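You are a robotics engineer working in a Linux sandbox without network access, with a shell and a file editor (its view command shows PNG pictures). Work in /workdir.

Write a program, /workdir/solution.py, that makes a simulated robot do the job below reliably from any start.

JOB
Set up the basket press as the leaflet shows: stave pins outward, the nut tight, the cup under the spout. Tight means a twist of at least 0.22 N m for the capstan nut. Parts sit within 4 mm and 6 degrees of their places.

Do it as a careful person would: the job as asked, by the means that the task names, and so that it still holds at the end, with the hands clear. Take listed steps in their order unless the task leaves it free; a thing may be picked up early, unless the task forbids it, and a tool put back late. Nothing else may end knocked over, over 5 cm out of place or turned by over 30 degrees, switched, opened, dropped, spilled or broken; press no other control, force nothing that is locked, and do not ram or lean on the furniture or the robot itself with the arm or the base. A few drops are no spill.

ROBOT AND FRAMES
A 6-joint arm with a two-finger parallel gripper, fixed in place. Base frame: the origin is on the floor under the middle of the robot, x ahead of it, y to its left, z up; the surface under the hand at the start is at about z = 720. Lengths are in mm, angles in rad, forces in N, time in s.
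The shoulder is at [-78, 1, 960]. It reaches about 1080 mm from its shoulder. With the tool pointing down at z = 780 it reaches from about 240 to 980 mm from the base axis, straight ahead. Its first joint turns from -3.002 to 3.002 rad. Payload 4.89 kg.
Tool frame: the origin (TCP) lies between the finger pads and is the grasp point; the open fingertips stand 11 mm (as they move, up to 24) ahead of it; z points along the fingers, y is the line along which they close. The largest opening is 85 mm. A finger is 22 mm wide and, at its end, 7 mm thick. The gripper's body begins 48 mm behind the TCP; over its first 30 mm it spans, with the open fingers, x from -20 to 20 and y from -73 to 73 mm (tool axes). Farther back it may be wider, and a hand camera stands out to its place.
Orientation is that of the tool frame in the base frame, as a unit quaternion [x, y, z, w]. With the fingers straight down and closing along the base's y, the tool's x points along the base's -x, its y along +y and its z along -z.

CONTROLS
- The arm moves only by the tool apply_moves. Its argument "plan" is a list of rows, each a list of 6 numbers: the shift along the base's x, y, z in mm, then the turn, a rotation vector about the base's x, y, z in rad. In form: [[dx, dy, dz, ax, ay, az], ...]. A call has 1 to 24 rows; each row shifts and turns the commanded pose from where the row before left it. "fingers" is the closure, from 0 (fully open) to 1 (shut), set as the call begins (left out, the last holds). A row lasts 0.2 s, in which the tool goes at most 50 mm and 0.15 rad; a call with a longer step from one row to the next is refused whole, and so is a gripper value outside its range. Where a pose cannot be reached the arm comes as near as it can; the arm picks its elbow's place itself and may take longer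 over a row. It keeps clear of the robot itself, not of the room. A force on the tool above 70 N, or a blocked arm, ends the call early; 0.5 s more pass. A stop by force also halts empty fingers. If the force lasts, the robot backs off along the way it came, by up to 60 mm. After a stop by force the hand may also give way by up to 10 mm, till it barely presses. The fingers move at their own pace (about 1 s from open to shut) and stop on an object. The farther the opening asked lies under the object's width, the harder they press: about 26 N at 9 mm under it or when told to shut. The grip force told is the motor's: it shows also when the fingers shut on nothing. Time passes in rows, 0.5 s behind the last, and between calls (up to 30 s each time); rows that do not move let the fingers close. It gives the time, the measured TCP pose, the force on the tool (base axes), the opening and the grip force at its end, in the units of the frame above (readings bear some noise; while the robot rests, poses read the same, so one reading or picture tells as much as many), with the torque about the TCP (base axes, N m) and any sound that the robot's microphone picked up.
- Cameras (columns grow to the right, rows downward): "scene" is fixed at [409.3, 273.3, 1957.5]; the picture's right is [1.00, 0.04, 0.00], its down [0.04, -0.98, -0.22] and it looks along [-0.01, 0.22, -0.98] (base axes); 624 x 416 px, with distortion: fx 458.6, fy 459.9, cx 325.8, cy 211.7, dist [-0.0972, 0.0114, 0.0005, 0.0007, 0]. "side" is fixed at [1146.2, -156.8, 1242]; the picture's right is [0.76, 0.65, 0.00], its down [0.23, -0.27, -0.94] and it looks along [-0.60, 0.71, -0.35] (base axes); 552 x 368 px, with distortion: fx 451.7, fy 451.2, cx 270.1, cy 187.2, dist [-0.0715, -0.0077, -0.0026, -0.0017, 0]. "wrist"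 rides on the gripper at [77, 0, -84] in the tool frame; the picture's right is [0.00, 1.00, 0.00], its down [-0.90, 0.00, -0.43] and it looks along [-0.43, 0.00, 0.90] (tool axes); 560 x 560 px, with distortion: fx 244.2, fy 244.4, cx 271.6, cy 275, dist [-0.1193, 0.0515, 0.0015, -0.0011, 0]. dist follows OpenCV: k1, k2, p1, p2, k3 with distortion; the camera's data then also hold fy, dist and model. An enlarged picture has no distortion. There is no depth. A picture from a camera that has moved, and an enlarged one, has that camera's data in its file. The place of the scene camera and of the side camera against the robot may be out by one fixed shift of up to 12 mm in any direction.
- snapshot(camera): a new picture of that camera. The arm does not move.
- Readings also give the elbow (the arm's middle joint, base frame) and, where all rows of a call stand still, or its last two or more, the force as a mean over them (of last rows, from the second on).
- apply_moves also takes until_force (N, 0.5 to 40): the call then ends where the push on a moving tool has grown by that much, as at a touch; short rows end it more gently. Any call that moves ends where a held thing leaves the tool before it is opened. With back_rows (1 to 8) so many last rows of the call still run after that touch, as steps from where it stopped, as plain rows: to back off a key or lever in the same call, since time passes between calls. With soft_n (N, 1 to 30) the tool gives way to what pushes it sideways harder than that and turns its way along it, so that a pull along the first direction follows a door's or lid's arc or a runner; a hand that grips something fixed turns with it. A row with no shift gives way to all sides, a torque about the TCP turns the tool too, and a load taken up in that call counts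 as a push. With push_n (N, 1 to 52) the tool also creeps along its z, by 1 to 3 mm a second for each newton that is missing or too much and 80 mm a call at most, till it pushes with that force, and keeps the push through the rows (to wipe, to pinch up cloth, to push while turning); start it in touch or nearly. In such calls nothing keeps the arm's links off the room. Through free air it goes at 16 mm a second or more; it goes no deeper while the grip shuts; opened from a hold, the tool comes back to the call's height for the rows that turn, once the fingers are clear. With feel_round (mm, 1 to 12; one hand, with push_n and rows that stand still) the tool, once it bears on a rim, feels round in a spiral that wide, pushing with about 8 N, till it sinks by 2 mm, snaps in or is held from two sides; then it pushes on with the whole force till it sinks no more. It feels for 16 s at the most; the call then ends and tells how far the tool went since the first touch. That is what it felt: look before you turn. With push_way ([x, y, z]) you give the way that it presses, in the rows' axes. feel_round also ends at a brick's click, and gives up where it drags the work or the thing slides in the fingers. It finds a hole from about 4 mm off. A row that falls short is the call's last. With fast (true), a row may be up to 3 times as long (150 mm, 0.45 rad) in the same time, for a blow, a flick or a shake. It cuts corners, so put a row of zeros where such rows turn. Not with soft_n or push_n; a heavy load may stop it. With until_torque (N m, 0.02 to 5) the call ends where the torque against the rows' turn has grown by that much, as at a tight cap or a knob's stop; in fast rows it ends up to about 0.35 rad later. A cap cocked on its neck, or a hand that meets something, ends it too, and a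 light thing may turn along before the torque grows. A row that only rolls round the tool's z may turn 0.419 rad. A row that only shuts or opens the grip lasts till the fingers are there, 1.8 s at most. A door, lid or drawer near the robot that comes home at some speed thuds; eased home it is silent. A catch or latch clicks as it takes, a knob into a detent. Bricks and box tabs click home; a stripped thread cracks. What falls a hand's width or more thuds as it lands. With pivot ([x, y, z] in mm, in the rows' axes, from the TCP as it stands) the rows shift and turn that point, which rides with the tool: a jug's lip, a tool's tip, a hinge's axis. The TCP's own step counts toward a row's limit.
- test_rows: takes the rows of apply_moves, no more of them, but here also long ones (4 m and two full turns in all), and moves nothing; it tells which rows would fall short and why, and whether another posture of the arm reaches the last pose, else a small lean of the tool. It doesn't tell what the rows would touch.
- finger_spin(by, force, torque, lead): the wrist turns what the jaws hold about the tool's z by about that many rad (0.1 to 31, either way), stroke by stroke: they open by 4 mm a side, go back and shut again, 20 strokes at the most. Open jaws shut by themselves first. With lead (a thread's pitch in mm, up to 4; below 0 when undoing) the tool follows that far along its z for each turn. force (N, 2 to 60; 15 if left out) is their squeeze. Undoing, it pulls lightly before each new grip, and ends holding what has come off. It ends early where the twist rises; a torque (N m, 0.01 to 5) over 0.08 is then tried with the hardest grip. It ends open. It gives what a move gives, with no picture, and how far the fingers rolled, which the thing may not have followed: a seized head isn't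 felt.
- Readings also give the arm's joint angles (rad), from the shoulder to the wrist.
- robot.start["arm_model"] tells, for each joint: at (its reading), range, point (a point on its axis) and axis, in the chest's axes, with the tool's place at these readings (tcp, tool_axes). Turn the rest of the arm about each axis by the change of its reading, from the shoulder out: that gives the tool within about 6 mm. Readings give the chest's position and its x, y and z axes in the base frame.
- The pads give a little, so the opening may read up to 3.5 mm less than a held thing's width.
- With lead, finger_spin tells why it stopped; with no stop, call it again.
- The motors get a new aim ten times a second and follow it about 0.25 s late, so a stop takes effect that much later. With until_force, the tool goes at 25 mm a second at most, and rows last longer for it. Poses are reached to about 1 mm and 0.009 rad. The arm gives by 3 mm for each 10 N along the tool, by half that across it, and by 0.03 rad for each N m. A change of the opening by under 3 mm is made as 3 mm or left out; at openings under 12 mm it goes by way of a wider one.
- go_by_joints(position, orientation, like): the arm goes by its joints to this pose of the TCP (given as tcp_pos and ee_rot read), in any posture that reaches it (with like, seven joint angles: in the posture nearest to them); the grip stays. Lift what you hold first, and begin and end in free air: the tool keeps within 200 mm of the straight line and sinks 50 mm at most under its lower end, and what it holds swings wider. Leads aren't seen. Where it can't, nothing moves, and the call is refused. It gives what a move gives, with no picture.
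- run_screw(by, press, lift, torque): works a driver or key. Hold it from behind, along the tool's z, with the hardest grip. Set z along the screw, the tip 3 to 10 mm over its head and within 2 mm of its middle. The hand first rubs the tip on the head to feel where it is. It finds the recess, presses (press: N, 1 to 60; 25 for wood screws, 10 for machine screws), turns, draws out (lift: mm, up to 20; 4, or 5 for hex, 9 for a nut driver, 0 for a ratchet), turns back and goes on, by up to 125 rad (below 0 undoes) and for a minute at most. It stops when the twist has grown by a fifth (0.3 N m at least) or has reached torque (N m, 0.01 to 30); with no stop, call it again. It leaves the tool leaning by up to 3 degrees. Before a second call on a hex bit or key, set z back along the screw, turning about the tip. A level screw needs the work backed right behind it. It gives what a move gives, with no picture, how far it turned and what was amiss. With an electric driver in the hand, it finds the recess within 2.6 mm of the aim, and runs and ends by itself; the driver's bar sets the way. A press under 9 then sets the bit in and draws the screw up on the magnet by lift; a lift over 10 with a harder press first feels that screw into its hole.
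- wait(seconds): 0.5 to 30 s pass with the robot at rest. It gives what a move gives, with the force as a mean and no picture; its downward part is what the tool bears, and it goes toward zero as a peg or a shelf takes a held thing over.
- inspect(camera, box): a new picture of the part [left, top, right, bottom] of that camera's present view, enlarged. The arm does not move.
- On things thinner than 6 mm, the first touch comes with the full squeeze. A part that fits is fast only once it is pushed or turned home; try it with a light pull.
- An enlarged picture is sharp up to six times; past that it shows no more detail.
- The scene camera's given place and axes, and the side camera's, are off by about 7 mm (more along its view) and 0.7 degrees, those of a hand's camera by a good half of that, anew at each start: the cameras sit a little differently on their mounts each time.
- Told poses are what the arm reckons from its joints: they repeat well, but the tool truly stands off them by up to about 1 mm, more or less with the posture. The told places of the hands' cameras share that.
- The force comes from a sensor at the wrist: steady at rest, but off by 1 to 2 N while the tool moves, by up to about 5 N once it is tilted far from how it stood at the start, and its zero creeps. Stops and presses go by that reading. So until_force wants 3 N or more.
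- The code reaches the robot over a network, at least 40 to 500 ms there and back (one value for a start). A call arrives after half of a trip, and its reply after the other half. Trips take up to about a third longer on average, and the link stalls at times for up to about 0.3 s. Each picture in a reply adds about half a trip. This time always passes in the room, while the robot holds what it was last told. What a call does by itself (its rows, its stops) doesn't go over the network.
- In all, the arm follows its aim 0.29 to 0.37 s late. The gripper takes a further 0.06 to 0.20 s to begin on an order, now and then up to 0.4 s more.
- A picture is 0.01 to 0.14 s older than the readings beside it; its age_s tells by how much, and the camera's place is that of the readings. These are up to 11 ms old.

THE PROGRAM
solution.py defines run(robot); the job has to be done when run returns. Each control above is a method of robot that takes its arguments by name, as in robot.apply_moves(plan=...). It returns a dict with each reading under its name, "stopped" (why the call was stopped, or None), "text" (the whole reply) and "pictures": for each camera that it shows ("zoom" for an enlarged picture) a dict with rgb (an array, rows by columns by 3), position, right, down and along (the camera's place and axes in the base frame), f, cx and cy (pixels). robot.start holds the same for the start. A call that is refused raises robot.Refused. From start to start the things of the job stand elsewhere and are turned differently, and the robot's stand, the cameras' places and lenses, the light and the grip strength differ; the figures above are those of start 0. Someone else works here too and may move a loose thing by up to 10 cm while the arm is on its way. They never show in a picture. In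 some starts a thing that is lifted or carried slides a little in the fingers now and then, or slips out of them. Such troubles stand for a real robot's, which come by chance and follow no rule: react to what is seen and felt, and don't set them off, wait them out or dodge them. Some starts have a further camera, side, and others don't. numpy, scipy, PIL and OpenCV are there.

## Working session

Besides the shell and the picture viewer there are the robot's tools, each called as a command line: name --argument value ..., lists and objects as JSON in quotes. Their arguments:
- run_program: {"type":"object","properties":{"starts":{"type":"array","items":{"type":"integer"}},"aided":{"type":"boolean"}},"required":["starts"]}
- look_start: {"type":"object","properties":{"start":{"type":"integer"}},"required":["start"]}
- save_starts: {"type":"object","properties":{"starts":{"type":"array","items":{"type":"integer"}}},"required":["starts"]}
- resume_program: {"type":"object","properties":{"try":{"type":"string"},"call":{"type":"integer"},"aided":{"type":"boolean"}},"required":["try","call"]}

Start 0 reads:
t: 0.0
tcp_pos: [-68.8, 556.1, 1113.8]
ee_rot: [0.001, 1.0, 0.0, 0.0]
force: [0.0, 0.0, 0.0]
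torque: [0.0, 0.0, 0.0]
finger_gap: 85.2
grip_force: 0.2
joint angles: [1.562, 0.15, 0.0, 1.482, 1.632, 1.571, 1.562]
elbow: [54.1, 64.0, 1379.9]
chest position: [-0.0, -0.1, 960.0]
chest axes: [[1.0, -0.0004, 0.0], [0.0004, 1.0, 0.0], [0.0, 0.0, 1.0]]
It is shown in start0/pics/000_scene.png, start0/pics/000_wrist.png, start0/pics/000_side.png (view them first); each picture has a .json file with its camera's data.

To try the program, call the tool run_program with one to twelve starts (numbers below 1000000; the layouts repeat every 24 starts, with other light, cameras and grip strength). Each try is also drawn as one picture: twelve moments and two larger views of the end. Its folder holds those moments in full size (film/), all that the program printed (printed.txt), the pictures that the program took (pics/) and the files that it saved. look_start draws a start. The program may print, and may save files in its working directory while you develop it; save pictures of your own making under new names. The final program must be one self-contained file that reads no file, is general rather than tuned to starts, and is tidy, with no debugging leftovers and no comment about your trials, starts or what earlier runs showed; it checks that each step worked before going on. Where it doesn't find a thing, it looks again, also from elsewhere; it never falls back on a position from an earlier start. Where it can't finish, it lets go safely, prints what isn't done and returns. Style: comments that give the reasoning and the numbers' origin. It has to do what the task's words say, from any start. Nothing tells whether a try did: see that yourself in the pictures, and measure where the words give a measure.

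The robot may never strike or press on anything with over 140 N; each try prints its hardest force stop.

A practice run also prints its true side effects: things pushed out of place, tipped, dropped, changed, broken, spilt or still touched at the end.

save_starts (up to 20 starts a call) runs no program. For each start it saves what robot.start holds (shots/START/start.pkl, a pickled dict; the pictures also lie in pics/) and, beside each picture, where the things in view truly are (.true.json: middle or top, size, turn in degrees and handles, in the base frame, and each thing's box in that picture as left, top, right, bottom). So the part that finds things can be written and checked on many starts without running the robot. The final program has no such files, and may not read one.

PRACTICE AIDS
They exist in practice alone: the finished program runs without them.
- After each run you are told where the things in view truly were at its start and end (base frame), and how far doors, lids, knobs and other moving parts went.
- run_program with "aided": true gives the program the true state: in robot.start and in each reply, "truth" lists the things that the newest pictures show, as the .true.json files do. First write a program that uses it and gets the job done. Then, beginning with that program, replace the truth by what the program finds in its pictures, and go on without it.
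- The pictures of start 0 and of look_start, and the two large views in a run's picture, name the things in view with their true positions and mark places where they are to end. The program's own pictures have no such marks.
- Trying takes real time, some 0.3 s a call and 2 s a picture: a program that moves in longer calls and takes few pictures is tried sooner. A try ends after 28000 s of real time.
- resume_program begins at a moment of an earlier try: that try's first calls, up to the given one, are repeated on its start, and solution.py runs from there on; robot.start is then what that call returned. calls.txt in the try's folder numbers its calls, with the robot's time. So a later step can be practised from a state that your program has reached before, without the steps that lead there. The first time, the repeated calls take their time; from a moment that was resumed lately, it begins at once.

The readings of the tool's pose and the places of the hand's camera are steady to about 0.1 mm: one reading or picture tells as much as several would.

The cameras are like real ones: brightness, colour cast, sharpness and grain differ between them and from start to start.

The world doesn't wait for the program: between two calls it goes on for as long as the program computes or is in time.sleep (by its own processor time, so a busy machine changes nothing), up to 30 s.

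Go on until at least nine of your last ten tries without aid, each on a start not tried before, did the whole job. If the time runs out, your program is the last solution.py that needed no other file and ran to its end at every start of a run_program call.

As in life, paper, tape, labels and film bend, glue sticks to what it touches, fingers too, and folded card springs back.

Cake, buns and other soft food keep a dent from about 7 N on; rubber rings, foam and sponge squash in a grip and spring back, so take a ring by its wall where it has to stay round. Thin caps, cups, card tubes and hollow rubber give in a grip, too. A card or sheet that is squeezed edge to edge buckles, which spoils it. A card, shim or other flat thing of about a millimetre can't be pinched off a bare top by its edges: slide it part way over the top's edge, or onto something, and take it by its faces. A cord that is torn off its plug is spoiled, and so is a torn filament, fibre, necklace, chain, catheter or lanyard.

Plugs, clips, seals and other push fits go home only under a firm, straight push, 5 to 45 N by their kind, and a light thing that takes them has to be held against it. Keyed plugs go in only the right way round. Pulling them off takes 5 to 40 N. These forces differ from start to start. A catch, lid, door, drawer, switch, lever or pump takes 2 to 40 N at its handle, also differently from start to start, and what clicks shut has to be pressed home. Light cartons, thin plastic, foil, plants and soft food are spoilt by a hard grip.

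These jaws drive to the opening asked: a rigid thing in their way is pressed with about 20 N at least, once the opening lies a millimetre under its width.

```bash
cd /workdir; ls -laR . | head -50; cat start0/pics/*.json; nproc; free -g; python3 -c "import cv2, scipy, numpy; print(cv2.__version__, scipy.__version__, numpy.__version__)"; python3 --version
```

```text
.:
total 16
drwxr-xr-x  4 agent agent 4096 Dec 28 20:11 .
drwxr-xr-x 22 root  root  4096 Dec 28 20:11 ..
drwxr-xr-x  2 agent agent 4096 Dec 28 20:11 pics
drwxr-xr-x  3 agent agent 4096 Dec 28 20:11 start0

./pics:
total 8
drwxr-xr-x 2 agent agent 4096 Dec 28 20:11 .
drwxr-xr-x 4 agent agent 4096 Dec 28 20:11 ..

./start0:
total 12
drwxr-xr-x 3 agent agent 4096 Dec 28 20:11 .
drwxr-xr-x 4 agent agent 4096 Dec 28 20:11 ..
drwxr-xr-x 2 agent agent 4096 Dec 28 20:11 pics

./start0/pics:
total 1108
drwxr-xr-x 2 agent agent   4096 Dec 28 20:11 .
drwxr-xr-x 3 agent agent   4096 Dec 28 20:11 ..
-rw-r--r-- 1 agent agent    273 Jan  1  1970 000_scene.json
-rw-r--r-- 1 agent agent 366284 Jan  1  1970 000_scene.png
-rw-r--r-- 1 agent agent    276 Jan  1  1970 000_side.json
-rw-r--r-- 1 agent agent 299350 Jan  1  1970 000_side.png
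-rw-r--r-- 1 agent agent    273 Jan  1  1970 000_wrist.json
-rw-r--r-- 1 agent agent 439205 Jan  1  1970 000_wrist.png
{"position": [409.3, 273.3, 1957.5], "right": [0.9992, 0.0402, 0.0], "down": [0.0393, -0.9755, -0.2166], "along": [-0.0087, 0.2164, -0.9763], "f": 458.6, "cx": 325.8, "cy": 211.7, "fy": 459.9, "dist": [-0.0972, 0.0114, 0.0005, 0.0007, 0], "model": "radial", "age_s": 0.115}{"position": [1146.2, -156.8, 1242.0], "right": [0.7633, 0.646, 0.0], "down": [0.2283, -0.2697, -0.9355], "along": [-0.6043, 0.7141, -0.3534], "f": 451.7, "cx": 270.1, "cy": 187.2, "fy": 451.2, "dist": [-0.0715, -0.0077, -0.0026, -0.0017, 0], "model": "radial", "age_s": 0.11}{"position": [-145.7, 556.7, 1199.0], "right": [0.0004, 1.0, 0.0011], "down": [0.9028, -0.0009, 0.4299], "along": [0.4299, 0.0008, -0.9028], "f": 244.2, "cx": 271.6, "cy": 275.0, "fy": 244.4, "dist": [-0.1193, 0.0515, 0.0015, -0.0011, 0], "model": "radial", "age_s": 0.096}2
               total        used        free      shared  buff/cache   available
Mem:               3           0           3           0           0           3
Swap:              0           0           0
4.12.0 1.16.1 2.3.5
Python 3.13.15
```

View /workdir/start0/pics/000_scene.png

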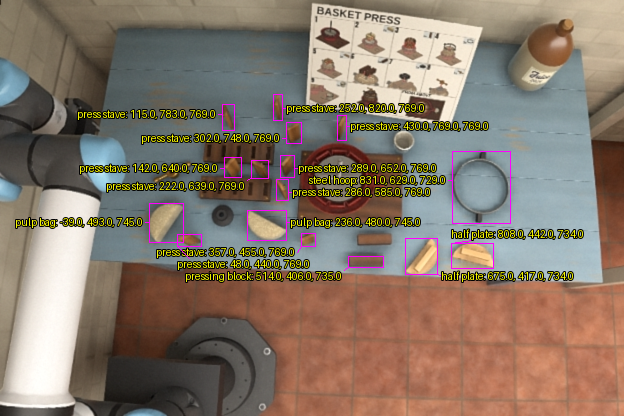

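View /workdir/start0/pics/000_wrist.png

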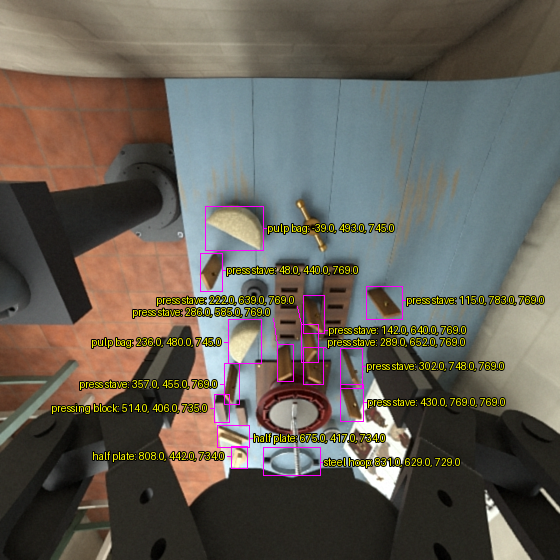

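View /workdir/start0/pics/000_side.png

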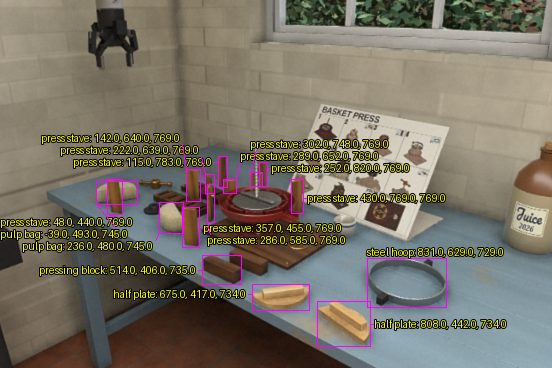

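save_starts --starts '[0,1,2,3,4,5,6,7,8,9,10,11]'

```text
shots/0: start.pkl, pics/000_scene.true.json, pics/000_wrist.true.json, pics/000_side.true.json
shots/1: start.pkl, pics/000_scene.true.json, pics/000_wrist.true.json, pics/000_side.true.json
shots/2: start.pkl, pics/000_scene.true.json, pics/000_wrist.true.json, pics/000_side.true.json
shots/3: start.pkl, pics/000_scene.true.json, pics/000_wrist.true.json, pics/000_side.true.json
shots/4: start.pkl, pics/000_scene.true.json, pics/000_wrist.true.json, pics/000_side.true.json
shots/5: start.pkl, pics/000_scene.true.json, pics/000_wrist.true.json, pics/000_side.true.json
shots/6: start.pkl, pics/000_scene.true.json, pics/000_wrist.true.json, pics/000_side.true.json
shots/7: start.pkl, pics/000_scene.true.json, pics/000_wrist.true.json, pics/000_side.true.json
shots/8: start.pkl, pics/000_scene.true.json, pics/000_wrist.true.json, pics/000_side.true.json
shots/9: start.pkl, pics/000_scene.true.json, pics/000_wrist.true.json, pics/000_side.true.json
shots/10: start.pkl, pics/000_scene.true.json, pics/000_wrist.true.json, pics/000_side.true.json
shots/11: start.pkl, pics/000_scene.true.json, pics/000_wrist.true.json, pics/000_side.true.json
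```

look_start --start 1

```text
t: 0.0
tcp_pos: [-138.0, 453.9, 1161.8]
ee_rot: [0.0, 1.0, 0.0, 0.0]
force: [0.0, 0.0, 0.0]
torque: [0.0, 0.0, 0.0]
finger_gap: 85.1
grip_force: 0.0
joint angles: [1.707, -0.035, 0.0, 1.557, 1.522, 1.571, 1.709]
elbow: [55.2, -16.0, 1385.1]
chest position: [-0.1, 0.1, 960.2]
chest axes: [[1.0, 0.0, 0.0], [0.0, 1.0, 0.0], [0.0, 0.0, 1.0]]
pictures: runs/002_start1/pics/000_scene.png, runs/002_start1/pics/000_wrist.png, runs/002_start1/pics/000_side.png
```

```bash
cd /workdir; cat shots/0/pics/000_scene.true.json; echo; ls shots/0 shots/0/pics; python3 -c "
import pickle
d=pickle.load(open('shots/0/start.pkl','rb'))
for k,v in d.items():
    if k=='pictures':
        for c,p in v.items(): print(c,{a:(b if a!='rgb' else b.shape) for a,b in p.items()})
    else: print(k,v)
"
```

```text
{"time_s": 0.0, "things": [{"name": "press stave", "centre": [252.0, 820.0, 769.0], "size": [34.0, 17.0, 98.0], "yaw": 85.0, "tilt": 0, "foot_top_z": [720.0, 818.0], "box": [273, 94, 282, 120]}, {"name": "press stave", "centre": [357.0, 455.0, 769.0], "size": [34.0, 17.0, 98.0], "yaw": 23.0, "tilt": 0, "foot_top_z": [720.0, 818.0], "box": [301, 233, 315, 246]}, {"name": "press stave", "centre": [286.0, 585.0, 769.0], "size": [34.0, 17.0, 98.0], "yaw": -53.0, "tilt": 0, "foot_top_z": [720.0, 818.0], "box": [276, 179, 288, 200]}, {"name": "press stave", "centre": [115.0, 783.0, 769.0], "size": [34.0, 17.0, 98.0], "yaw": 106.0, "tilt": 0, "foot_top_z": [720.0, 818.0], "box": [222, 104, 234, 130]}, {"name": "press stave", "centre": [430.0, 769.0, 769.0], "size": [34.0, 17.0, 98.0], "yaw": 69.0, "tilt": 0, "foot_top_z": [720.0, 818.0], "box": [337, 115, 346, 140]}, {"name": "press stave", "centre": [48.0, 440.0, 769.0], "size": [34.0, 17.0, 98.0], "yaw": 17.0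, "tilt": 0, "foot_top_z": [720.0, 818.0], "box": [177, 234, 201, 246]}, {"name": "press stave", "centre": [289.0, 652.0, 769.0], "size": [34.0, 17.0, 98.0], "yaw": 57.0, "tilt": 0, "foot_top_z": [720.0, 818.0], "box": [280, 155, 294, 177]}, {"name": "press stave", "centre": [302.0, 748.0, 769.0], "size": [34.0, 17.0, 98.0], "yaw": 33.0, "tilt": 0, "foot_top_z": [720.0, 818.0], "box": [286, 122, 301, 143]}, {"name": "press stave", "centre": [222.0, 639.0, 769.0], "size": [34.0, 17.0, 98.0], "yaw": -25.0, "tilt": 0, "foot_top_z": [720.0, 818.0], "box": [251, 160, 268, 178]}, {"name": "press stave", "centre": [142.0, 640.0, 769.0], "size": [34.0, 17.0, 98.0], "yaw": 53.0, "tilt": 0, "foot_top_z": [720.0, 818.0], "box": [224, 157, 241, 177]}, {"name": "steel hoop", "centre": [831.0, 629.0, 729.0], "size": [204.0, 157.0, 18.0], "yaw": 85.0, "tilt": 0, "foot_top_z": [720.0, 738.0], "box": [452, 151, 510, 223]}, {"name": "pulp bag", "centre": [-39.0, 493.0, 745.0], "size": [114.0, 49.0, 50.0], "yaw": 61.0, "tilt": 0, "foot_top_z": [720.0, 770.0], "box": [149, 203, 183, 242]}, {"name": "half plate", "centre": [675.0, 417.0, 734.0], "size": [116.0, 50.0, 28.0], "yaw": -126.0, "tilt": 0, "foot_top_z": [720.0, 748.0], "box": [405, 238, 437, 274]}, {"name": "pressing block", "centre": [514.0, 406.0, 735.0], "size": [26.0, 90.0, 30.0], "yaw": 93.0, "tilt": 0, "foot_top_z": [720.0, 750.0], "box": [348, 256, 383, 267]}, {"name": "pulp bag", "centre": [236.0, 480.0, 745.0], "size": [114.0, 49.0, 50.0], "yaw": 154.0, "tilt": 0, "foot_top_z": [720.0, 770.0], "box": [247, 210, 286, 240]}, {"name": "half plate", "centre": [808.0, 442.0, 734.0], "size": [116.0, 50.0, 28.0], "yaw": -12.0, "tilt": 0, "foot_top_z": [720.0, 748.0], "box": [451, 243, 493, 268]}]}
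shots/0:
pics
start.pkl

shots/0/pics:
000_scene.json
000_scene.png
000_scene.true.json
000_side.json
000_side.png
000_side.true.json
000_wrist.json
000_wrist.png
000_wrist.true.json
stopped None
text t: 0.0
tcp_pos: [-68.8, 556.1, 1113.8]
ee_rot: [0.001, 1.0, 0.0, 0.0]
force: [0.0, 0.0, 0.0]
torque: [0.0, 0.0, 0.0]
finger_gap: 85.2
grip_force: 0.2
joint angles: [1.562, 0.15, 0.0, 1.482, 1.632, 1.571, 1.562]
elbow: [54.1, 64.0, 1379.9]
chest position: [-0.0, -0.1, 960.0]
chest axes: [[1.0, -0.0004, 0.0], [0.0004, 1.0, 0.0], [0.0, 0.0, 1.0]]
t 0.0
tcp_pos [-68.8, 556.1, 1113.8]
ee_rot [0.001, 1.0, 0.0, 0.0]
force [0.0, 0.0, 0.0]
torque [0.0, 0.0, 0.0]
finger_gap 85.2
grip_force 0.2
joint angles [1.562, 0.15, 0.0, 1.482, 1.632, 1.571, 1.562]
elbow [54.1, 64.0, 1379.9]
chest position [-0.0, -0.1, 960.0]
chest axes [[1.0, -0.0004, 0.0], [0.0004, 1.0, 0.0], [0.0, 0.0, 1.0]]
scene {'position': array([ 409.3,  273.3, 1957.5]), 'right': array([0.9992, 0.0402, 0.    ]), 'down': array([ 0.0393, -0.9755, -0.2166]), 'along': array([-0.0087,  0.2164, -0.9763]), 'f': 458.6, 'cx': 325.8, 'cy': 211.7, 'fy': 459.9, 'dist': array([-0.0972,  0.0114,  0.0005,  0.0007,  0.    ]), 'model': 'radial', 'age_s': 0.115, 'rgb': (416, 624, 3)}
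wrist {'position': array([-145.7,  556.7, 1199. ]), 'right': array([4.0e-04, 1.0e+00, 1.1e-03]), 'down': array([ 9.028e-01, -9.000e-04,  4.299e-01]), 'along': array([ 4.299e-01,  8.000e-04, -9.028e-01]), 'f': 244.2, 'cx': 271.6, 'cy': 275.0, 'fy': 244.4, 'dist': array([-0.1193,  0.0515,  0.0015, -0.0011,  0.    ]), 'model': 'radial', 'age_s': 0.096, 'rgb': (560, 560, 3)}
side {'position': array([1146.2, -156.8, 1242. ]), 'right': array([0.7633, 0.646 , 0.    ]), 'down': array([ 0.2283, -0.2697, -0.9355]), 'along': array([-0.6043,  0.7141, -0.3534]), 'f': 451.7, 'cx': 270.1, 'cy': 187.2, 'fy': 451.2, 'dist': array([-0.0715, -0.0077, -0.0026, -0.0017,  0.    ]), 'model': 'radial', 'age_s': 0.11, 'rgb': (368, 552, 3)}
arm_model {'at': [1.56224, 0.1508, 0.0, 1.48196, 1.63223, 1.5708, 1.56294], 'range': [[-2.96706, 2.96706], [-1.65806, 1.95477], [0.0, 0.0], [0.03491, 2.86234], [-1.15192, 4.76475], [-2.96706, 2.96706], [-3.05433, 3.05433]], 'point': [[60.0, 0.0, 0.0], [-78.0, 1.2, 0.0], [-78.0, 1.2, 0.0], [53.5, 63.9, 420.2], [56.9, 455.1, 395.9], [-70.1, 456.2, 395.9], [-69.3, 556.2, 295.9]], 'axis': [[0.0, 0.0, 1.0], [-1.0, 0.0086, 0.0], [0.0, 0.0, 0.0], [-1.0, 0.0086, 0.0], [1.0, -0.0086, 0.0], [-0.0086, -1.0, 0.0004], [-0.0001, -0.0004, -1.0]], 'slides': [False, False, False, False, False, False, False], 'tcp': [-69.3, 556.1, 153.9], 'tool_axes': [[-1.0, 0.0006, 0.0001], [0.0006, 1.0, -0.0004], [-0.0001, -0.0004, -1.0]]}
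```

View /workdir/shots/0/pics/000_scene.png

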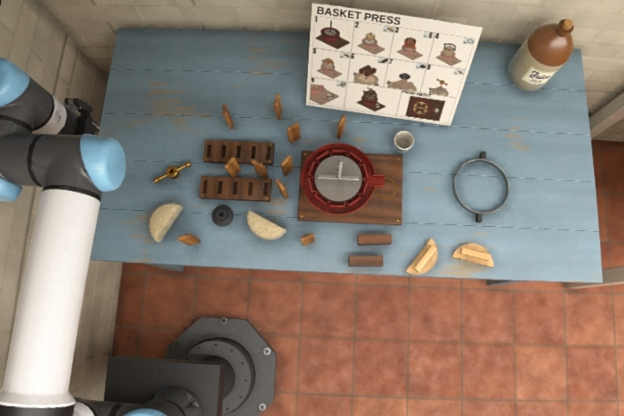

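View /workdir/runs/002_start1/pics/000_scene.png

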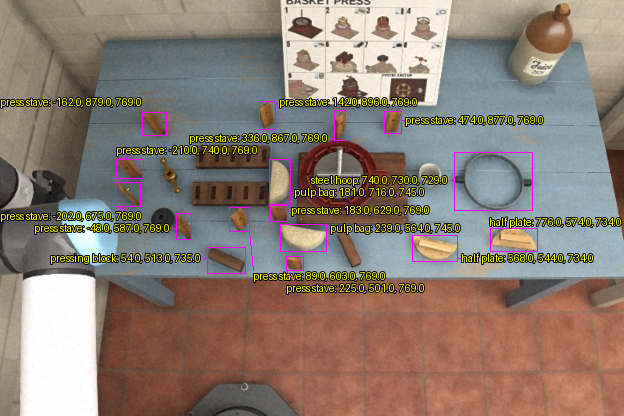

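```bash
cd /workdir; python3 -c "
import json,glob,collections
for s in range(12):
  for c in ['scene','wrist','side']:
    d=json.load(open(f'shots/{s}/pics/000_{c}.true.json'))
    print(s,c,dict(collections.Counter(t['name'] for t in d['things'])), [k for k in d if k not in('things','time_s')])
"
python3 -c "
from PIL import Image
ims=[Image.open(f'/workdir/shots/{s}/pics/000_scene.png') for s in range(12)]
print([i.size for i in ims])
W=Image.new('RGB',(624*3,416*4))
for i,m in enumerate(ims): W.paste(m,((i%3)*624,(i//3)*416))
W.save('/workdir/pics/all_scene.png')
"
```

```text
0 scene {'press stave': 10, 'steel hoop': 1, 'pulp bag': 2, 'half plate': 2, 'pressing block': 1} []
0 wrist {'press stave': 10, 'steel hoop': 1, 'pulp bag': 2, 'half plate': 2, 'pressing block': 1} []
0 side {'press stave': 10, 'steel hoop': 1, 'pulp bag': 2, 'half plate': 2, 'pressing block': 1} []
1 scene {'press stave': 10, 'steel hoop': 1, 'pulp bag': 2, 'half plate': 2, 'pressing block': 1} []
1 wrist {'press stave': 10, 'steel hoop': 1, 'pulp bag': 2, 'half plate': 2, 'pressing block': 1} []
1 side {'press stave': 10, 'steel hoop': 1, 'pulp bag': 2, 'half plate': 2, 'pressing block': 1} []
2 scene {'press stave': 10, 'steel hoop': 1, 'pulp bag': 2, 'half plate': 2, 'pressing block': 1} []
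2 wrist {'press stave': 10, 'steel hoop': 1, 'pulp bag': 2, 'half plate': 2, 'pressing block': 1} []
2 side {'press stave': 10, 'steel hoop': 1, 'pulp bag': 2, 'half plate': 2, 'pressing block': 1} []
3 scene {'press stave': 10, 'steel hoop': 1, 'pulp bag': 2, 'half plate': 2, 'pressing block': 1} []
3 wrist {'press stave': 10, 'steel hoop': 1, 'pulp bag': 2, 'half plate': 2, 'pressing block': 1} []
3 side {'press stave': 10, 'steel hoop': 1, 'pulp bag': 2, 'half plate': 2, 'pressing block': 1} []
4 scene {'press stave': 10, 'steel hoop': 1, 'pulp bag': 2, 'half plate': 2, 'pressing block': 1} []
4 wrist {'press stave': 10, 'steel hoop': 1, 'pulp bag': 2, 'half plate': 2, 'pressing block': 1} []
4 side {'press stave': 10, 'steel hoop': 1, 'pulp bag': 2, 'half plate': 2, 'pressing block': 1} []
5 scene {'press stave': 10, 'steel hoop': 1, 'pulp bag': 2, 'half plate': 2, 'pressing block': 1} []
5 wrist {'press stave': 10, 'steel hoop': 1, 'pulp bag': 2, 'half plate': 2, 'pressing block': 1} []
5 side {'press stave': 10, 'steel hoop': 1, 'pulp bag': 2, 'half plate': 2, 'pressing block': 1} []
6 scene {'press stave': 10, 'steel hoop': 1, 'pulp bag': 2, 'half plate': 2, 'pressing block': 1} []
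6 wrist {'press stave': 10, 'steel hoop': 1, 'pulp bag': 2, 'half plate': 2, 'pressing block': 1} []
6 side {'press stave': 10, 'steel hoop': 1, 'pulp bag': 2, 'half plate': 2, 'pressing block': 1} []
7 scene {'press stave': 10, 'steel hoop': 1, 'pulp bag': 2, 'half plate': 2, 'pressing block': 1} []
7 wrist {'press stave': 10, 'steel hoop': 1, 'pulp bag': 2, 'half plate': 2, 'pressing block': 1} []
7 side {'press stave': 10, 'steel hoop': 1, 'pulp bag': 2, 'half plate': 2, 'pressing block': 1} []
8 scene {'press stave': 10, 'steel hoop': 1, 'pulp bag': 2, 'half plate': 2, 'pressing block': 1} []
8 wrist {'press stave': 10, 'steel hoop': 1, 'pulp bag': 2, 'half plate': 2, 'pressing block': 1} []
8 side {'press stave': 10, 'steel hoop': 1, 'pulp bag': 2, 'half plate': 2, 'pressing block': 1} []
9 scene {'press stave': 10, 'steel hoop': 1, 'pulp bag': 2, 'half plate': 2, 'pressing block': 1} []
9 wrist {'press stave': 10, 'steel hoop': 1, 'pulp bag': 2, 'half plate': 2, 'pressing block': 1} []
9 side {'press stave': 10, 'steel hoop': 1, 'pulp bag': 2, 'half plate': 2, 'pressing block': 1} []
10 scene {'press stave': 10, 'steel hoop': 1, 'pulp bag': 2, 'half plate': 2, 'pressing block': 1} []
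10 wrist {'press stave': 10, 'steel hoop': 1, 'pulp bag': 2, 'half plate': 2, 'pressing block': 1} []
10 side {'press stave': 10, 'steel hoop': 1, 'pulp bag': 2, 'half plate': 2, 'pressing block': 1} []
11 scene {'press stave': 10, 'steel hoop': 1, 'pulp bag': 2, 'half plate': 2, 'pressing block': 1} []
11 wrist {'press stave': 10, 'steel hoop': 1, 'pulp bag': 2, 'half plate': 2, 'pressing block': 1} []
11 side {'press stave': 10, 'steel hoop': 1, 'pulp bag': 2, 'half plate': 2, 'pressing block': 1} []
[(624, 416), (624, 416), (624, 416), (624, 416), (624, 416), (624, 416), (624, 416), (624, 416), (624, 416), (624, 416), (624, 416), (624, 416)]
```

View /workdir/pics/all_scene.png

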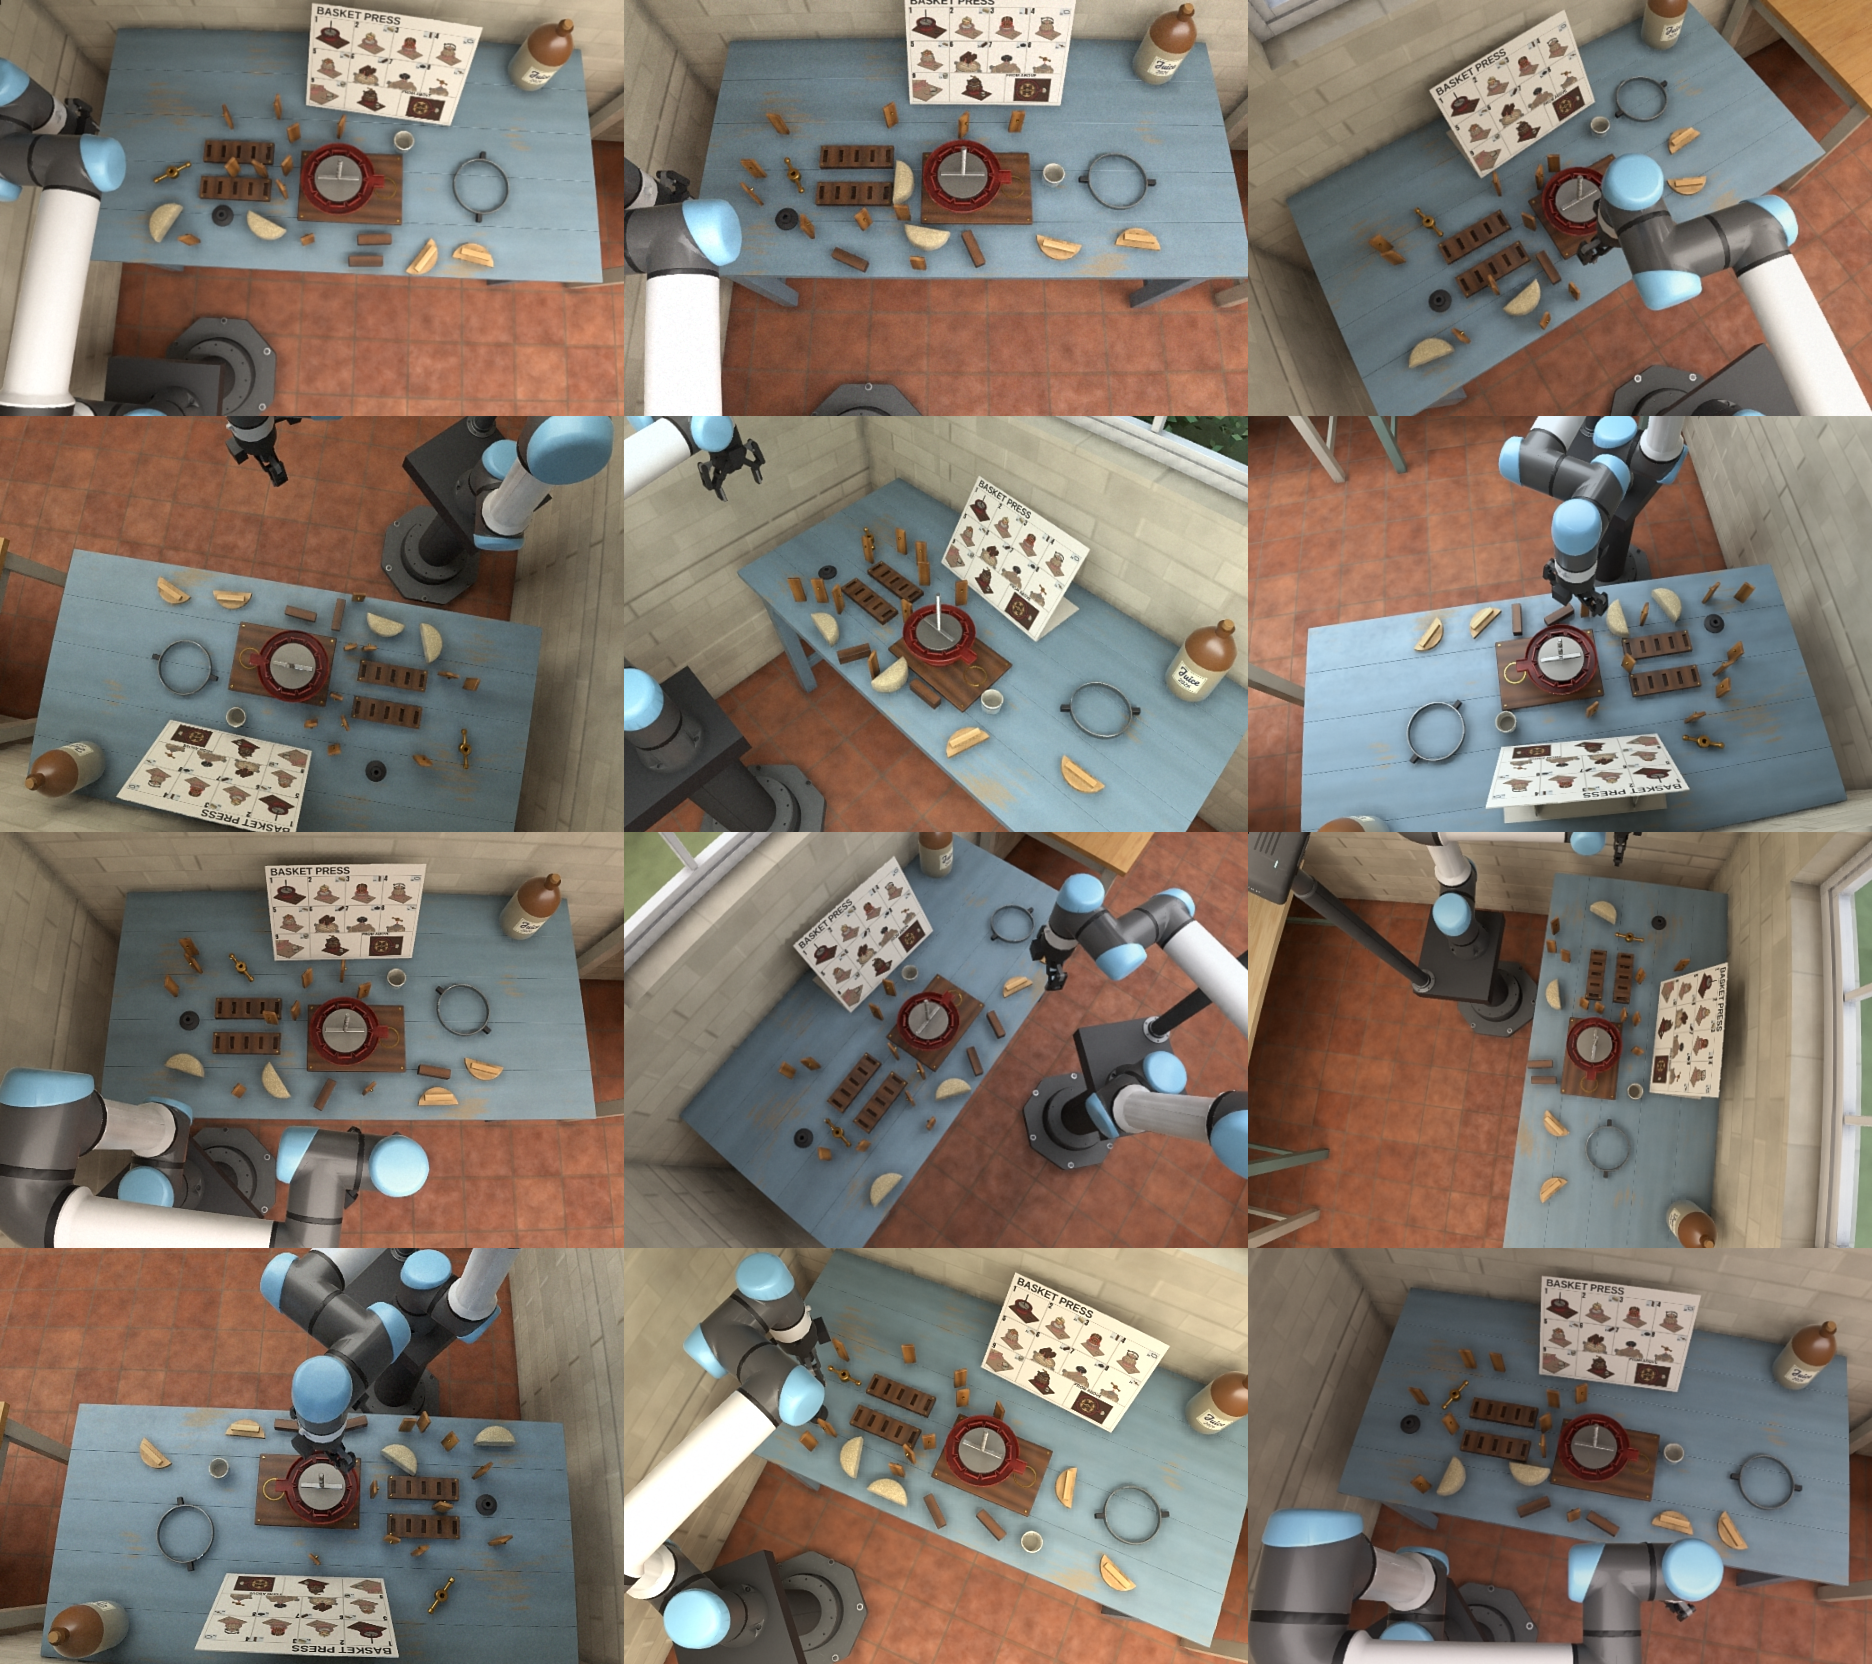

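```bash
cd /workdir; cat > solution.py <<'EOF'
import numpy as np
def run(robot):
    print([m for m in dir(robot) if not m.startswith('_')])
    r=robot.inspect(camera='scene', box=[300,0,490,130]); print(r['text']); print(r.keys())
    r=robot.inspect(camera='scene', box=[305,15,395,75])
    r=robot.inspect(camera='scene', box=[385,20,485,85])
    r=robot.inspect(camera='scene', box=[300,50,400,115])
    r=robot.inspect(camera='scene', box=[380,62,480,128])
    r=robot.inspect(camera='scene', box=[290,135,410,230])
    r=robot.inspect(camera='side', box=[200,140,330,270])
    r=robot.inspect(camera='side', box=[90,140,240,260])
    r=robot.inspect(camera='side', box=[240,240,460,360])
    r=robot.inspect(camera='wrist', box=[190,180,350,340]); print(r['text'])
    print({k:(v if k!='rgb' else v.shape) for k,v in r['pictures']['zoom'].items()})
    print(robot.start.get('truth'))
EOF
```

```text
(no output)
```

run_program --starts '[0]' --aided true

```text
start 0: the program ran to its end; ended at 1 s after 10 calls; force stops 0; side effects: none; picture: runs/003_start0/film.png
truly, at the start (base frame, mm): press stave middle [252.0, 820.0, 769.0], turned 85.0 degrees; press stave middle [357.0, 455.0, 769.0], turned 23.0 degrees; press stave middle [286.0, 585.0, 769.0], turned -53.0 degrees; press stave middle [115.0, 783.0, 769.0], turned 106.0 degrees; press stave middle [430.0, 769.0, 769.0], turned 69.0 degrees; press stave middle [48.0, 440.0, 769.0], turned 17.0 degrees; press stave middle [289.0, 652.0, 769.0], turned 57.0 degrees; press stave middle [302.0, 748.0, 769.0], turned 33.0 degrees; press stave middle [222.0, 639.0, 769.0], turned -25.0 degrees; press stave middle [142.0, 640.0, 769.0], turned 53.0 degrees; steel hoop middle [831.0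, 629.0, 729.0], turned 85.0 degrees; pulp bag middle [-39.0, 493.0, 745.0], turned 61.0 degrees; half plate middle [675.0, 417.0, 734.0], turned -126.0 degrees; pressing block middle [514.0, 406.0, 735.0], turned 93.0 degrees; pulp bag middle [236.0, 480.0, 745.0], turned 154.0 degrees; half plate middle [808.0, 442.0, 734.0], turned -12.0 degrees
truly, at the end (base frame, mm): press stave middle [252.0, 820.0, 769.0], turned 85.0 degrees; press stave middle [357.0, 455.0, 769.0], turned 23.0 degrees; press stave middle [286.0, 585.0, 769.0], turned -53.0 degrees; press stave middle [115.0, 783.0, 769.0], turned 106.0 degrees; press stave middle [430.0, 769.0, 769.0], turned 69.0 degrees; press stave middle [48.0, 440.0, 769.0], turned 17.0 degrees; press stave middle [289.0, 652.0, 769.0], turned 57.0 degrees; press stave middle [302.0, 748.0, 769.0], turned 33.0 degrees; press stave middle [222.0, 639.0, 769.0], turned -25.0 degrees; press stave middle [142.0, 640.0, 769.0], turned 53.0 degrees; steel hoop middle [831.0, 629.0, 729.0], turned 85.0 degrees; pulp bag middle [-39.0, 493.0, 745.0], turned 61.0 degrees; half plate middle [675.0, 417.0, 734.0], turned -126.0 degrees; pressing block middle [514.0, 406.0, 735.0], turned 93.0 degrees; pulp bag middle [236.0, 480.0, 745.0], turned 154.0 degrees; half plate middle [808.0, 442.0, 734.0], turned -12.0 degrees
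145.9,  556.7, 1199. ]), 'right': array([3.0e-04, 1.0e+00, 1.1e-03]), 'down': array([ 9.028e-01, -7.000e-04,  4.299e-01]), 'along': array([ 4.299e-01,  8.000e-04, -9.028e-01]), 'f': 829.3, 'cx': 285.1, 'cy': 333.9, 'age_s': 0.096, 'rgb': (560, 560, 3)}
[{'name': 'press stave', 'centre': [252.0, 820.0, 769.0], 'size': [34.0, 17.0, 98.0], 'yaw': 85.0, 'tilt': 0, 'foot_top_z': [720.0, 818.0]}, {'name': 'press stave', 'centre': [357.0, 455.0, 769.0], 'size': [34.0, 17.0, 98.0], 'yaw': 23.0, 'tilt': 0, 'foot_top_z': [720.0, 818.0]}, {'name': 'press stave', 'centre': [286.0, 585.0, 769.0], 'size': [34.0, 17.0, 98.0], 'yaw': -53.0, 'tilt': 0, 'foot_top_z': [720.0, 818.0]}, {'name': 'press stave', 'centre': [115.0, 783.0, 769.0], 'size': [34.0, 17.0, 98.0], 'yaw': 106.0, 'tilt': 0, 'foot_top_z': [720.0, 818.0]}, {'name': 'press stave', 'centre': [430.0, 769.0, 769.0], 'size': [34.0, 17.0, 98.0], 'yaw': 69.0, 'tilt': 0, 'foot_top_z': [720.0, 818.0]}, {'name': 'press stave', 'centre': [48.0, 440.0, 769.0], 'size': [34.0, 17.0, 98.0], 'yaw': 17.0, 'tilt': 0, 'foot_top_z': [720.0, 818.0]}, {'name': 'press stave', 'centre': [289.0, 652.0, 769.0], 'size': [34.0, 17.0, 98.0], 'yaw': 57.0, 'tilt': 0, 'foot_top_z': [720.0, 818.0]}, {'name': 'press stave', 'centre': [302.0, 748.0, 769.0], 'size': [34.0, 17.0, 98.0], 'yaw': 33.0, 'tilt': 0, 'foot_top_z': [720.0, 818.0]}, {'name': 'press stave', 'centre': [222.0, 639.0, 769.0], 'size': [34.0, 17.0, 98.0], 'yaw': -25.0, 'tilt': 0, 'foot_top_z': [720.0, 818.0]}, {'name': 'press stave', 'centre': [142.0, 640.0, 769.0], 'size': [34.0, 17.0, 98.0], 'yaw': 53.0, 'tilt': 0, 'foot_top_z': [720.0, 818.0]}, {'name': 'steel hoop', 'centre': [831.0, 629.0, 729.0], 'size': [204.0, 157.0, 18.0], 'yaw': 85.0, 'tilt': 0, 'foot_top_z': [720.0, 738.0]}, {'name':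 'pulp bag', 'centre': [-39.0, 493.0, 745.0], 'size': [114.0, 49.0, 50.0], 'yaw': 61.0, 'tilt': 0, 'foot_top_z': [720.0, 770.0]}, {'name': 'half plate', 'centre': [675.0, 417.0, 734.0], 'size': [116.0, 50.0, 28.0], 'yaw': -126.0, 'tilt': 0, 'foot_top_z': [720.0, 748.0]}, {'name': 'pressing block', 'centre': [514.0, 406.0, 735.0], 'size': [26.0, 90.0, 30.0], 'yaw': 93.0, 'tilt': 0, 'foot_top_z': [720.0, 750.0]}, {'name': 'pulp bag', 'centre': [236.0, 480.0, 745.0], 'size': [114.0, 49.0, 50.0], 'yaw': 154.0, 'tilt': 0, 'foot_top_z': [720.0, 770.0]}, {'name': 'half plate', 'centre': [808.0, 442.0, 734.0], 'size': [116.0, 50.0, 28.0], 'yaw': -12.0, 'tilt': 0, 'foot_top_z': [720.0, 748.0]}]
```

save_starts --starts '[12,13,14,15,16,17,18,19,20,21,22,23]'

```text
shots/12: start.pkl, pics/000_scene.true.json, pics/000_wrist.true.json, pics/000_side.true.json
shots/13: start.pkl, pics/000_scene.true.json, pics/000_wrist.true.json, pics/000_side.true.json
shots/14: start.pkl, pics/000_scene.true.json, pics/000_wrist.true.json, pics/000_side.true.json
shots/15: start.pkl, pics/000_scene.true.json, pics/000_wrist.true.json, pics/000_side.true.json
shots/16: start.pkl, pics/000_scene.true.json, pics/000_wrist.true.json, pics/000_side.true.json
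shots/17: start.pkl, pics/000_scene.true.json, pics/000_wrist.true.json, pics/000_side.true.json
shots/18: start.pkl, pics/000_scene.true.json, pics/000_wrist.true.json, pics/000_side.true.json
shots/19: start.pkl, pics/000_scene.true.json, pics/000_wrist.true.json, pics/000_side.true.json
shots/20: start.pkl, pics/000_scene.true.json, pics/000_wrist.true.json, pics/000_side.true.json
shots/21: start.pkl, pics/000_scene.true.json, pics/000_wrist.true.json, pics/000_side.true.json
shots/22: start.pkl, pics/000_scene.true.json, pics/000_wrist.true.json, pics/000_side.true.json
shots/23: start.pkl, pics/000_scene.true.json, pics/000_wrist.true.json, pics/000_side.true.json
```

```bash
cd /workdir; ls runs/003_start0 runs/003_start0/*/; head -c 2500 runs/003_start0/printed.txt; cat runs/003_start0/calls.txt; python3 -c "
from PIL import Image
import glob
for f in sorted(glob.glob('runs/003_start0/pics/*.png')): print(f, Image.open(f).size)"
```

```text
runs/003_start0:
calls.txt
film
film.png
pics
printed.txt
solution.py

runs/003_start0/film/:
00_0s.png
01_0s.png
02_0s.png
03_0s.png
04_0s.png
05_0s.png
06_1s.png
07_1s.png
08_1s.png
09_1s.png
10_1s.png
11_1s.png

runs/003_start0/pics/:
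000_scene.json
000_scene.png
000_side.json
000_side.png
000_wrist.json
000_wrist.png
001_zoom.json
001_zoom.png
002_zoom.json
002_zoom.png
003_zoom.json
003_zoom.png
004_zoom.json
004_zoom.png
005_zoom.json
005_zoom.png
006_zoom.json
006_zoom.png
007_zoom.json
007_zoom.png
008_zoom.json
008_zoom.png
009_zoom.json
009_zoom.png
010_zoom.json
010_zoom.png
['Refused', 'start']
3.03 times; it has an f, cx and cy of its own
dict_keys(['stopped', 'text', '3.03 times; it has an f, cx and cy of its own', 'truth', 'pictures'])
3.40 times; it has an f, cx and cy of its own
{'position': array([-145.9,  556.7, 1199. ]), 'right': array([3.0e-04, 1.0e+00, 1.1e-03]), 'down': array([ 9.028e-01, -7.000e-04,  4.299e-01]), 'along': array([ 4.299e-01,  8.000e-04, -9.028e-01]), 'f': 829.3, 'cx': 285.1, 'cy': 333.9, 'age_s': 0.096, 'rgb': (560, 560, 3)}
[{'name': 'press stave', 'centre': [252.0, 820.0, 769.0], 'size': [34.0, 17.0, 98.0], 'yaw': 85.0, 'tilt': 0, 'foot_top_z': [720.0, 818.0]}, {'name': 'press stave', 'centre': [357.0, 455.0, 769.0], 'size': [34.0, 17.0, 98.0], 'yaw': 23.0, 'tilt': 0, 'foot_top_z': [720.0, 818.0]}, {'name': 'press stave', 'centre': [286.0, 585.0, 769.0], 'size': [34.0, 17.0, 98.0], 'yaw': -53.0, 'tilt': 0, 'foot_top_z': [720.0, 818.0]}, {'name': 'press stave', 'centre': [115.0, 783.0, 769.0], 'size': [34.0, 17.0, 98.0], 'yaw': 106.0, 'tilt': 0, 'foot_top_z': [720.0, 818.0]}, {'name': 'press stave', 'centre': [430.0, 769.0, 769.0], 'size': [34.0, 17.0, 98.0], 'yaw': 69.0, 'tilt': 0, 'foot_top_z': [720.0, 818.0]}, {'name': 'press stave', 'centre': [48.0, 440.0, 769.0], 'size': [34.0, 17.0, 98.0], 'yaw': 17.0, 'tilt': 0, 'foot_top_z': [720.0, 818.0]}, {'name': 'press stave', 'centre': [289.0, 652.0, 769.0], 'size': [34.0, 17.0, 98.0], 'yaw': 57.0, 'tilt': 0, 'foot_top_z':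 [720.0, 818.0]}, {'name': 'press stave', 'centre': [302.0, 748.0, 769.0], 'size': [34.0, 17.0, 98.0], 'yaw': 33.0, 'tilt': 0, 'foot_top_z': [720.0, 818.0]}, {'name': 'press stave', 'centre': [222.0, 639.0, 769.0], 'size': [34.0, 17.0, 98.0], 'yaw': -25.0, 'tilt': 0, 'foot_top_z': [720.0, 818.0]}, {'name': 'press stave', 'centre': [142.0, 640.0, 769.0], 'size': [34.0, 17.0, 98.0], 'yaw': 53.0, 'tilt': 0, 'foot_top_z': [720.0, 818.0]}, {'name': 'steel hoop', 'centre': [831.0, 629.0, 729.0], 'size': [204.0, 157.0, 18.0], 'yaw': 85.0, 'tilt': 0, 'foot_top_z': [720.0, 738.0]}, {'name': 'pulp bag', 'centre': [-39.0, 493.0, 745.0], 'size': [114.0, 49.0, 50.0], 'yaw': 61.0, 'tilt': 0, 'foot_top_z': [720.0, 770.0]}, {'name': 'half plate', 'centre': [675.0, 417.0, 734.0], 'size': [116.0, 50.0, 28.0], 'yaw': -126.0, 'tilt': 0, 'foot_top_z': [720.0, 748.0]}, {'name': 'pressing block', 'centre': [514.0, 406.0, 735.0], 'size': [26.0, 90.0, 30.0], 'yaw': 93.0, 'tilt': 0, 'foot_top_z': [720.0, 750.0]}, {'name': 'pulp bag', 'centre': [236.0, 480.0,1 0.1 s inspect
2 0.1 s inspect
3 0.2 s inspect
4 0.3 s inspect
5 0.4 s inspect
6 0.5 s inspect
7 0.6 s inspect
8 0.6 s inspect
9 0.7 s inspect
10 0.8 s inspect
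runs/003_start0/pics/000_scene.png (624, 416)
runs/003_start0/pics/000_side.png (552, 368)
runs/003_start0/pics/000_wrist.png (560, 560)
runs/003_start0/pics/001_zoom.png (624, 414)
runs/003_start0/pics/002_zoom.png (624, 414)
runs/003_start0/pics/003_zoom.png (624, 414)
runs/003_start0/pics/004_zoom.png (624, 414)
runs/003_start0/pics/005_zoom.png (624, 414)
runs/003_start0/pics/006_zoom.png (624, 414)
runs/003_start0/pics/007_zoom.png (552, 372)
runs/003_start0/pics/008_zoom.png (552, 372)
runs/003_start0/pics/009_zoom.png (552, 372)
runs/003_start0/pics/010_zoom.png (560, 560)
```

```bash
cd /workdir; cat > mont.py <<'EOF'
import sys
from PIL import Image
def mont(files,out,cols=2,scale=1.0):
    ims=[Image.open(f).convert('RGB') for f in files]
    ims=[i.resize((int(i.width*scale),int(i.height*scale)),Image.LANCZOS) for i in ims] if scale!=1 else ims
    w=max(i.width for i in ims);h=max(i.height for i in ims)
    rows=(len(ims)+cols-1)//cols
    W=Image.new('RGB',(w*cols,h*rows))
    for k,m in enumerate(ims): W.paste(m,((k%cols)*w,(k//cols)*h))
    W.save(out)
if __name__=='__main__':
    mont(sys.argv[4:],sys.argv[1],int(sys.argv[2]),float(sys.argv[3]))
EOF
python3 mont.py pics/a.png 2 1.4 runs/003_start0/pics/00[2-5]_zoom.png; python3 mont.py pics/b.png 2 1.3 runs/003_start0/pics/00[6-9]_zoom.png
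```

```text
(no output)
```

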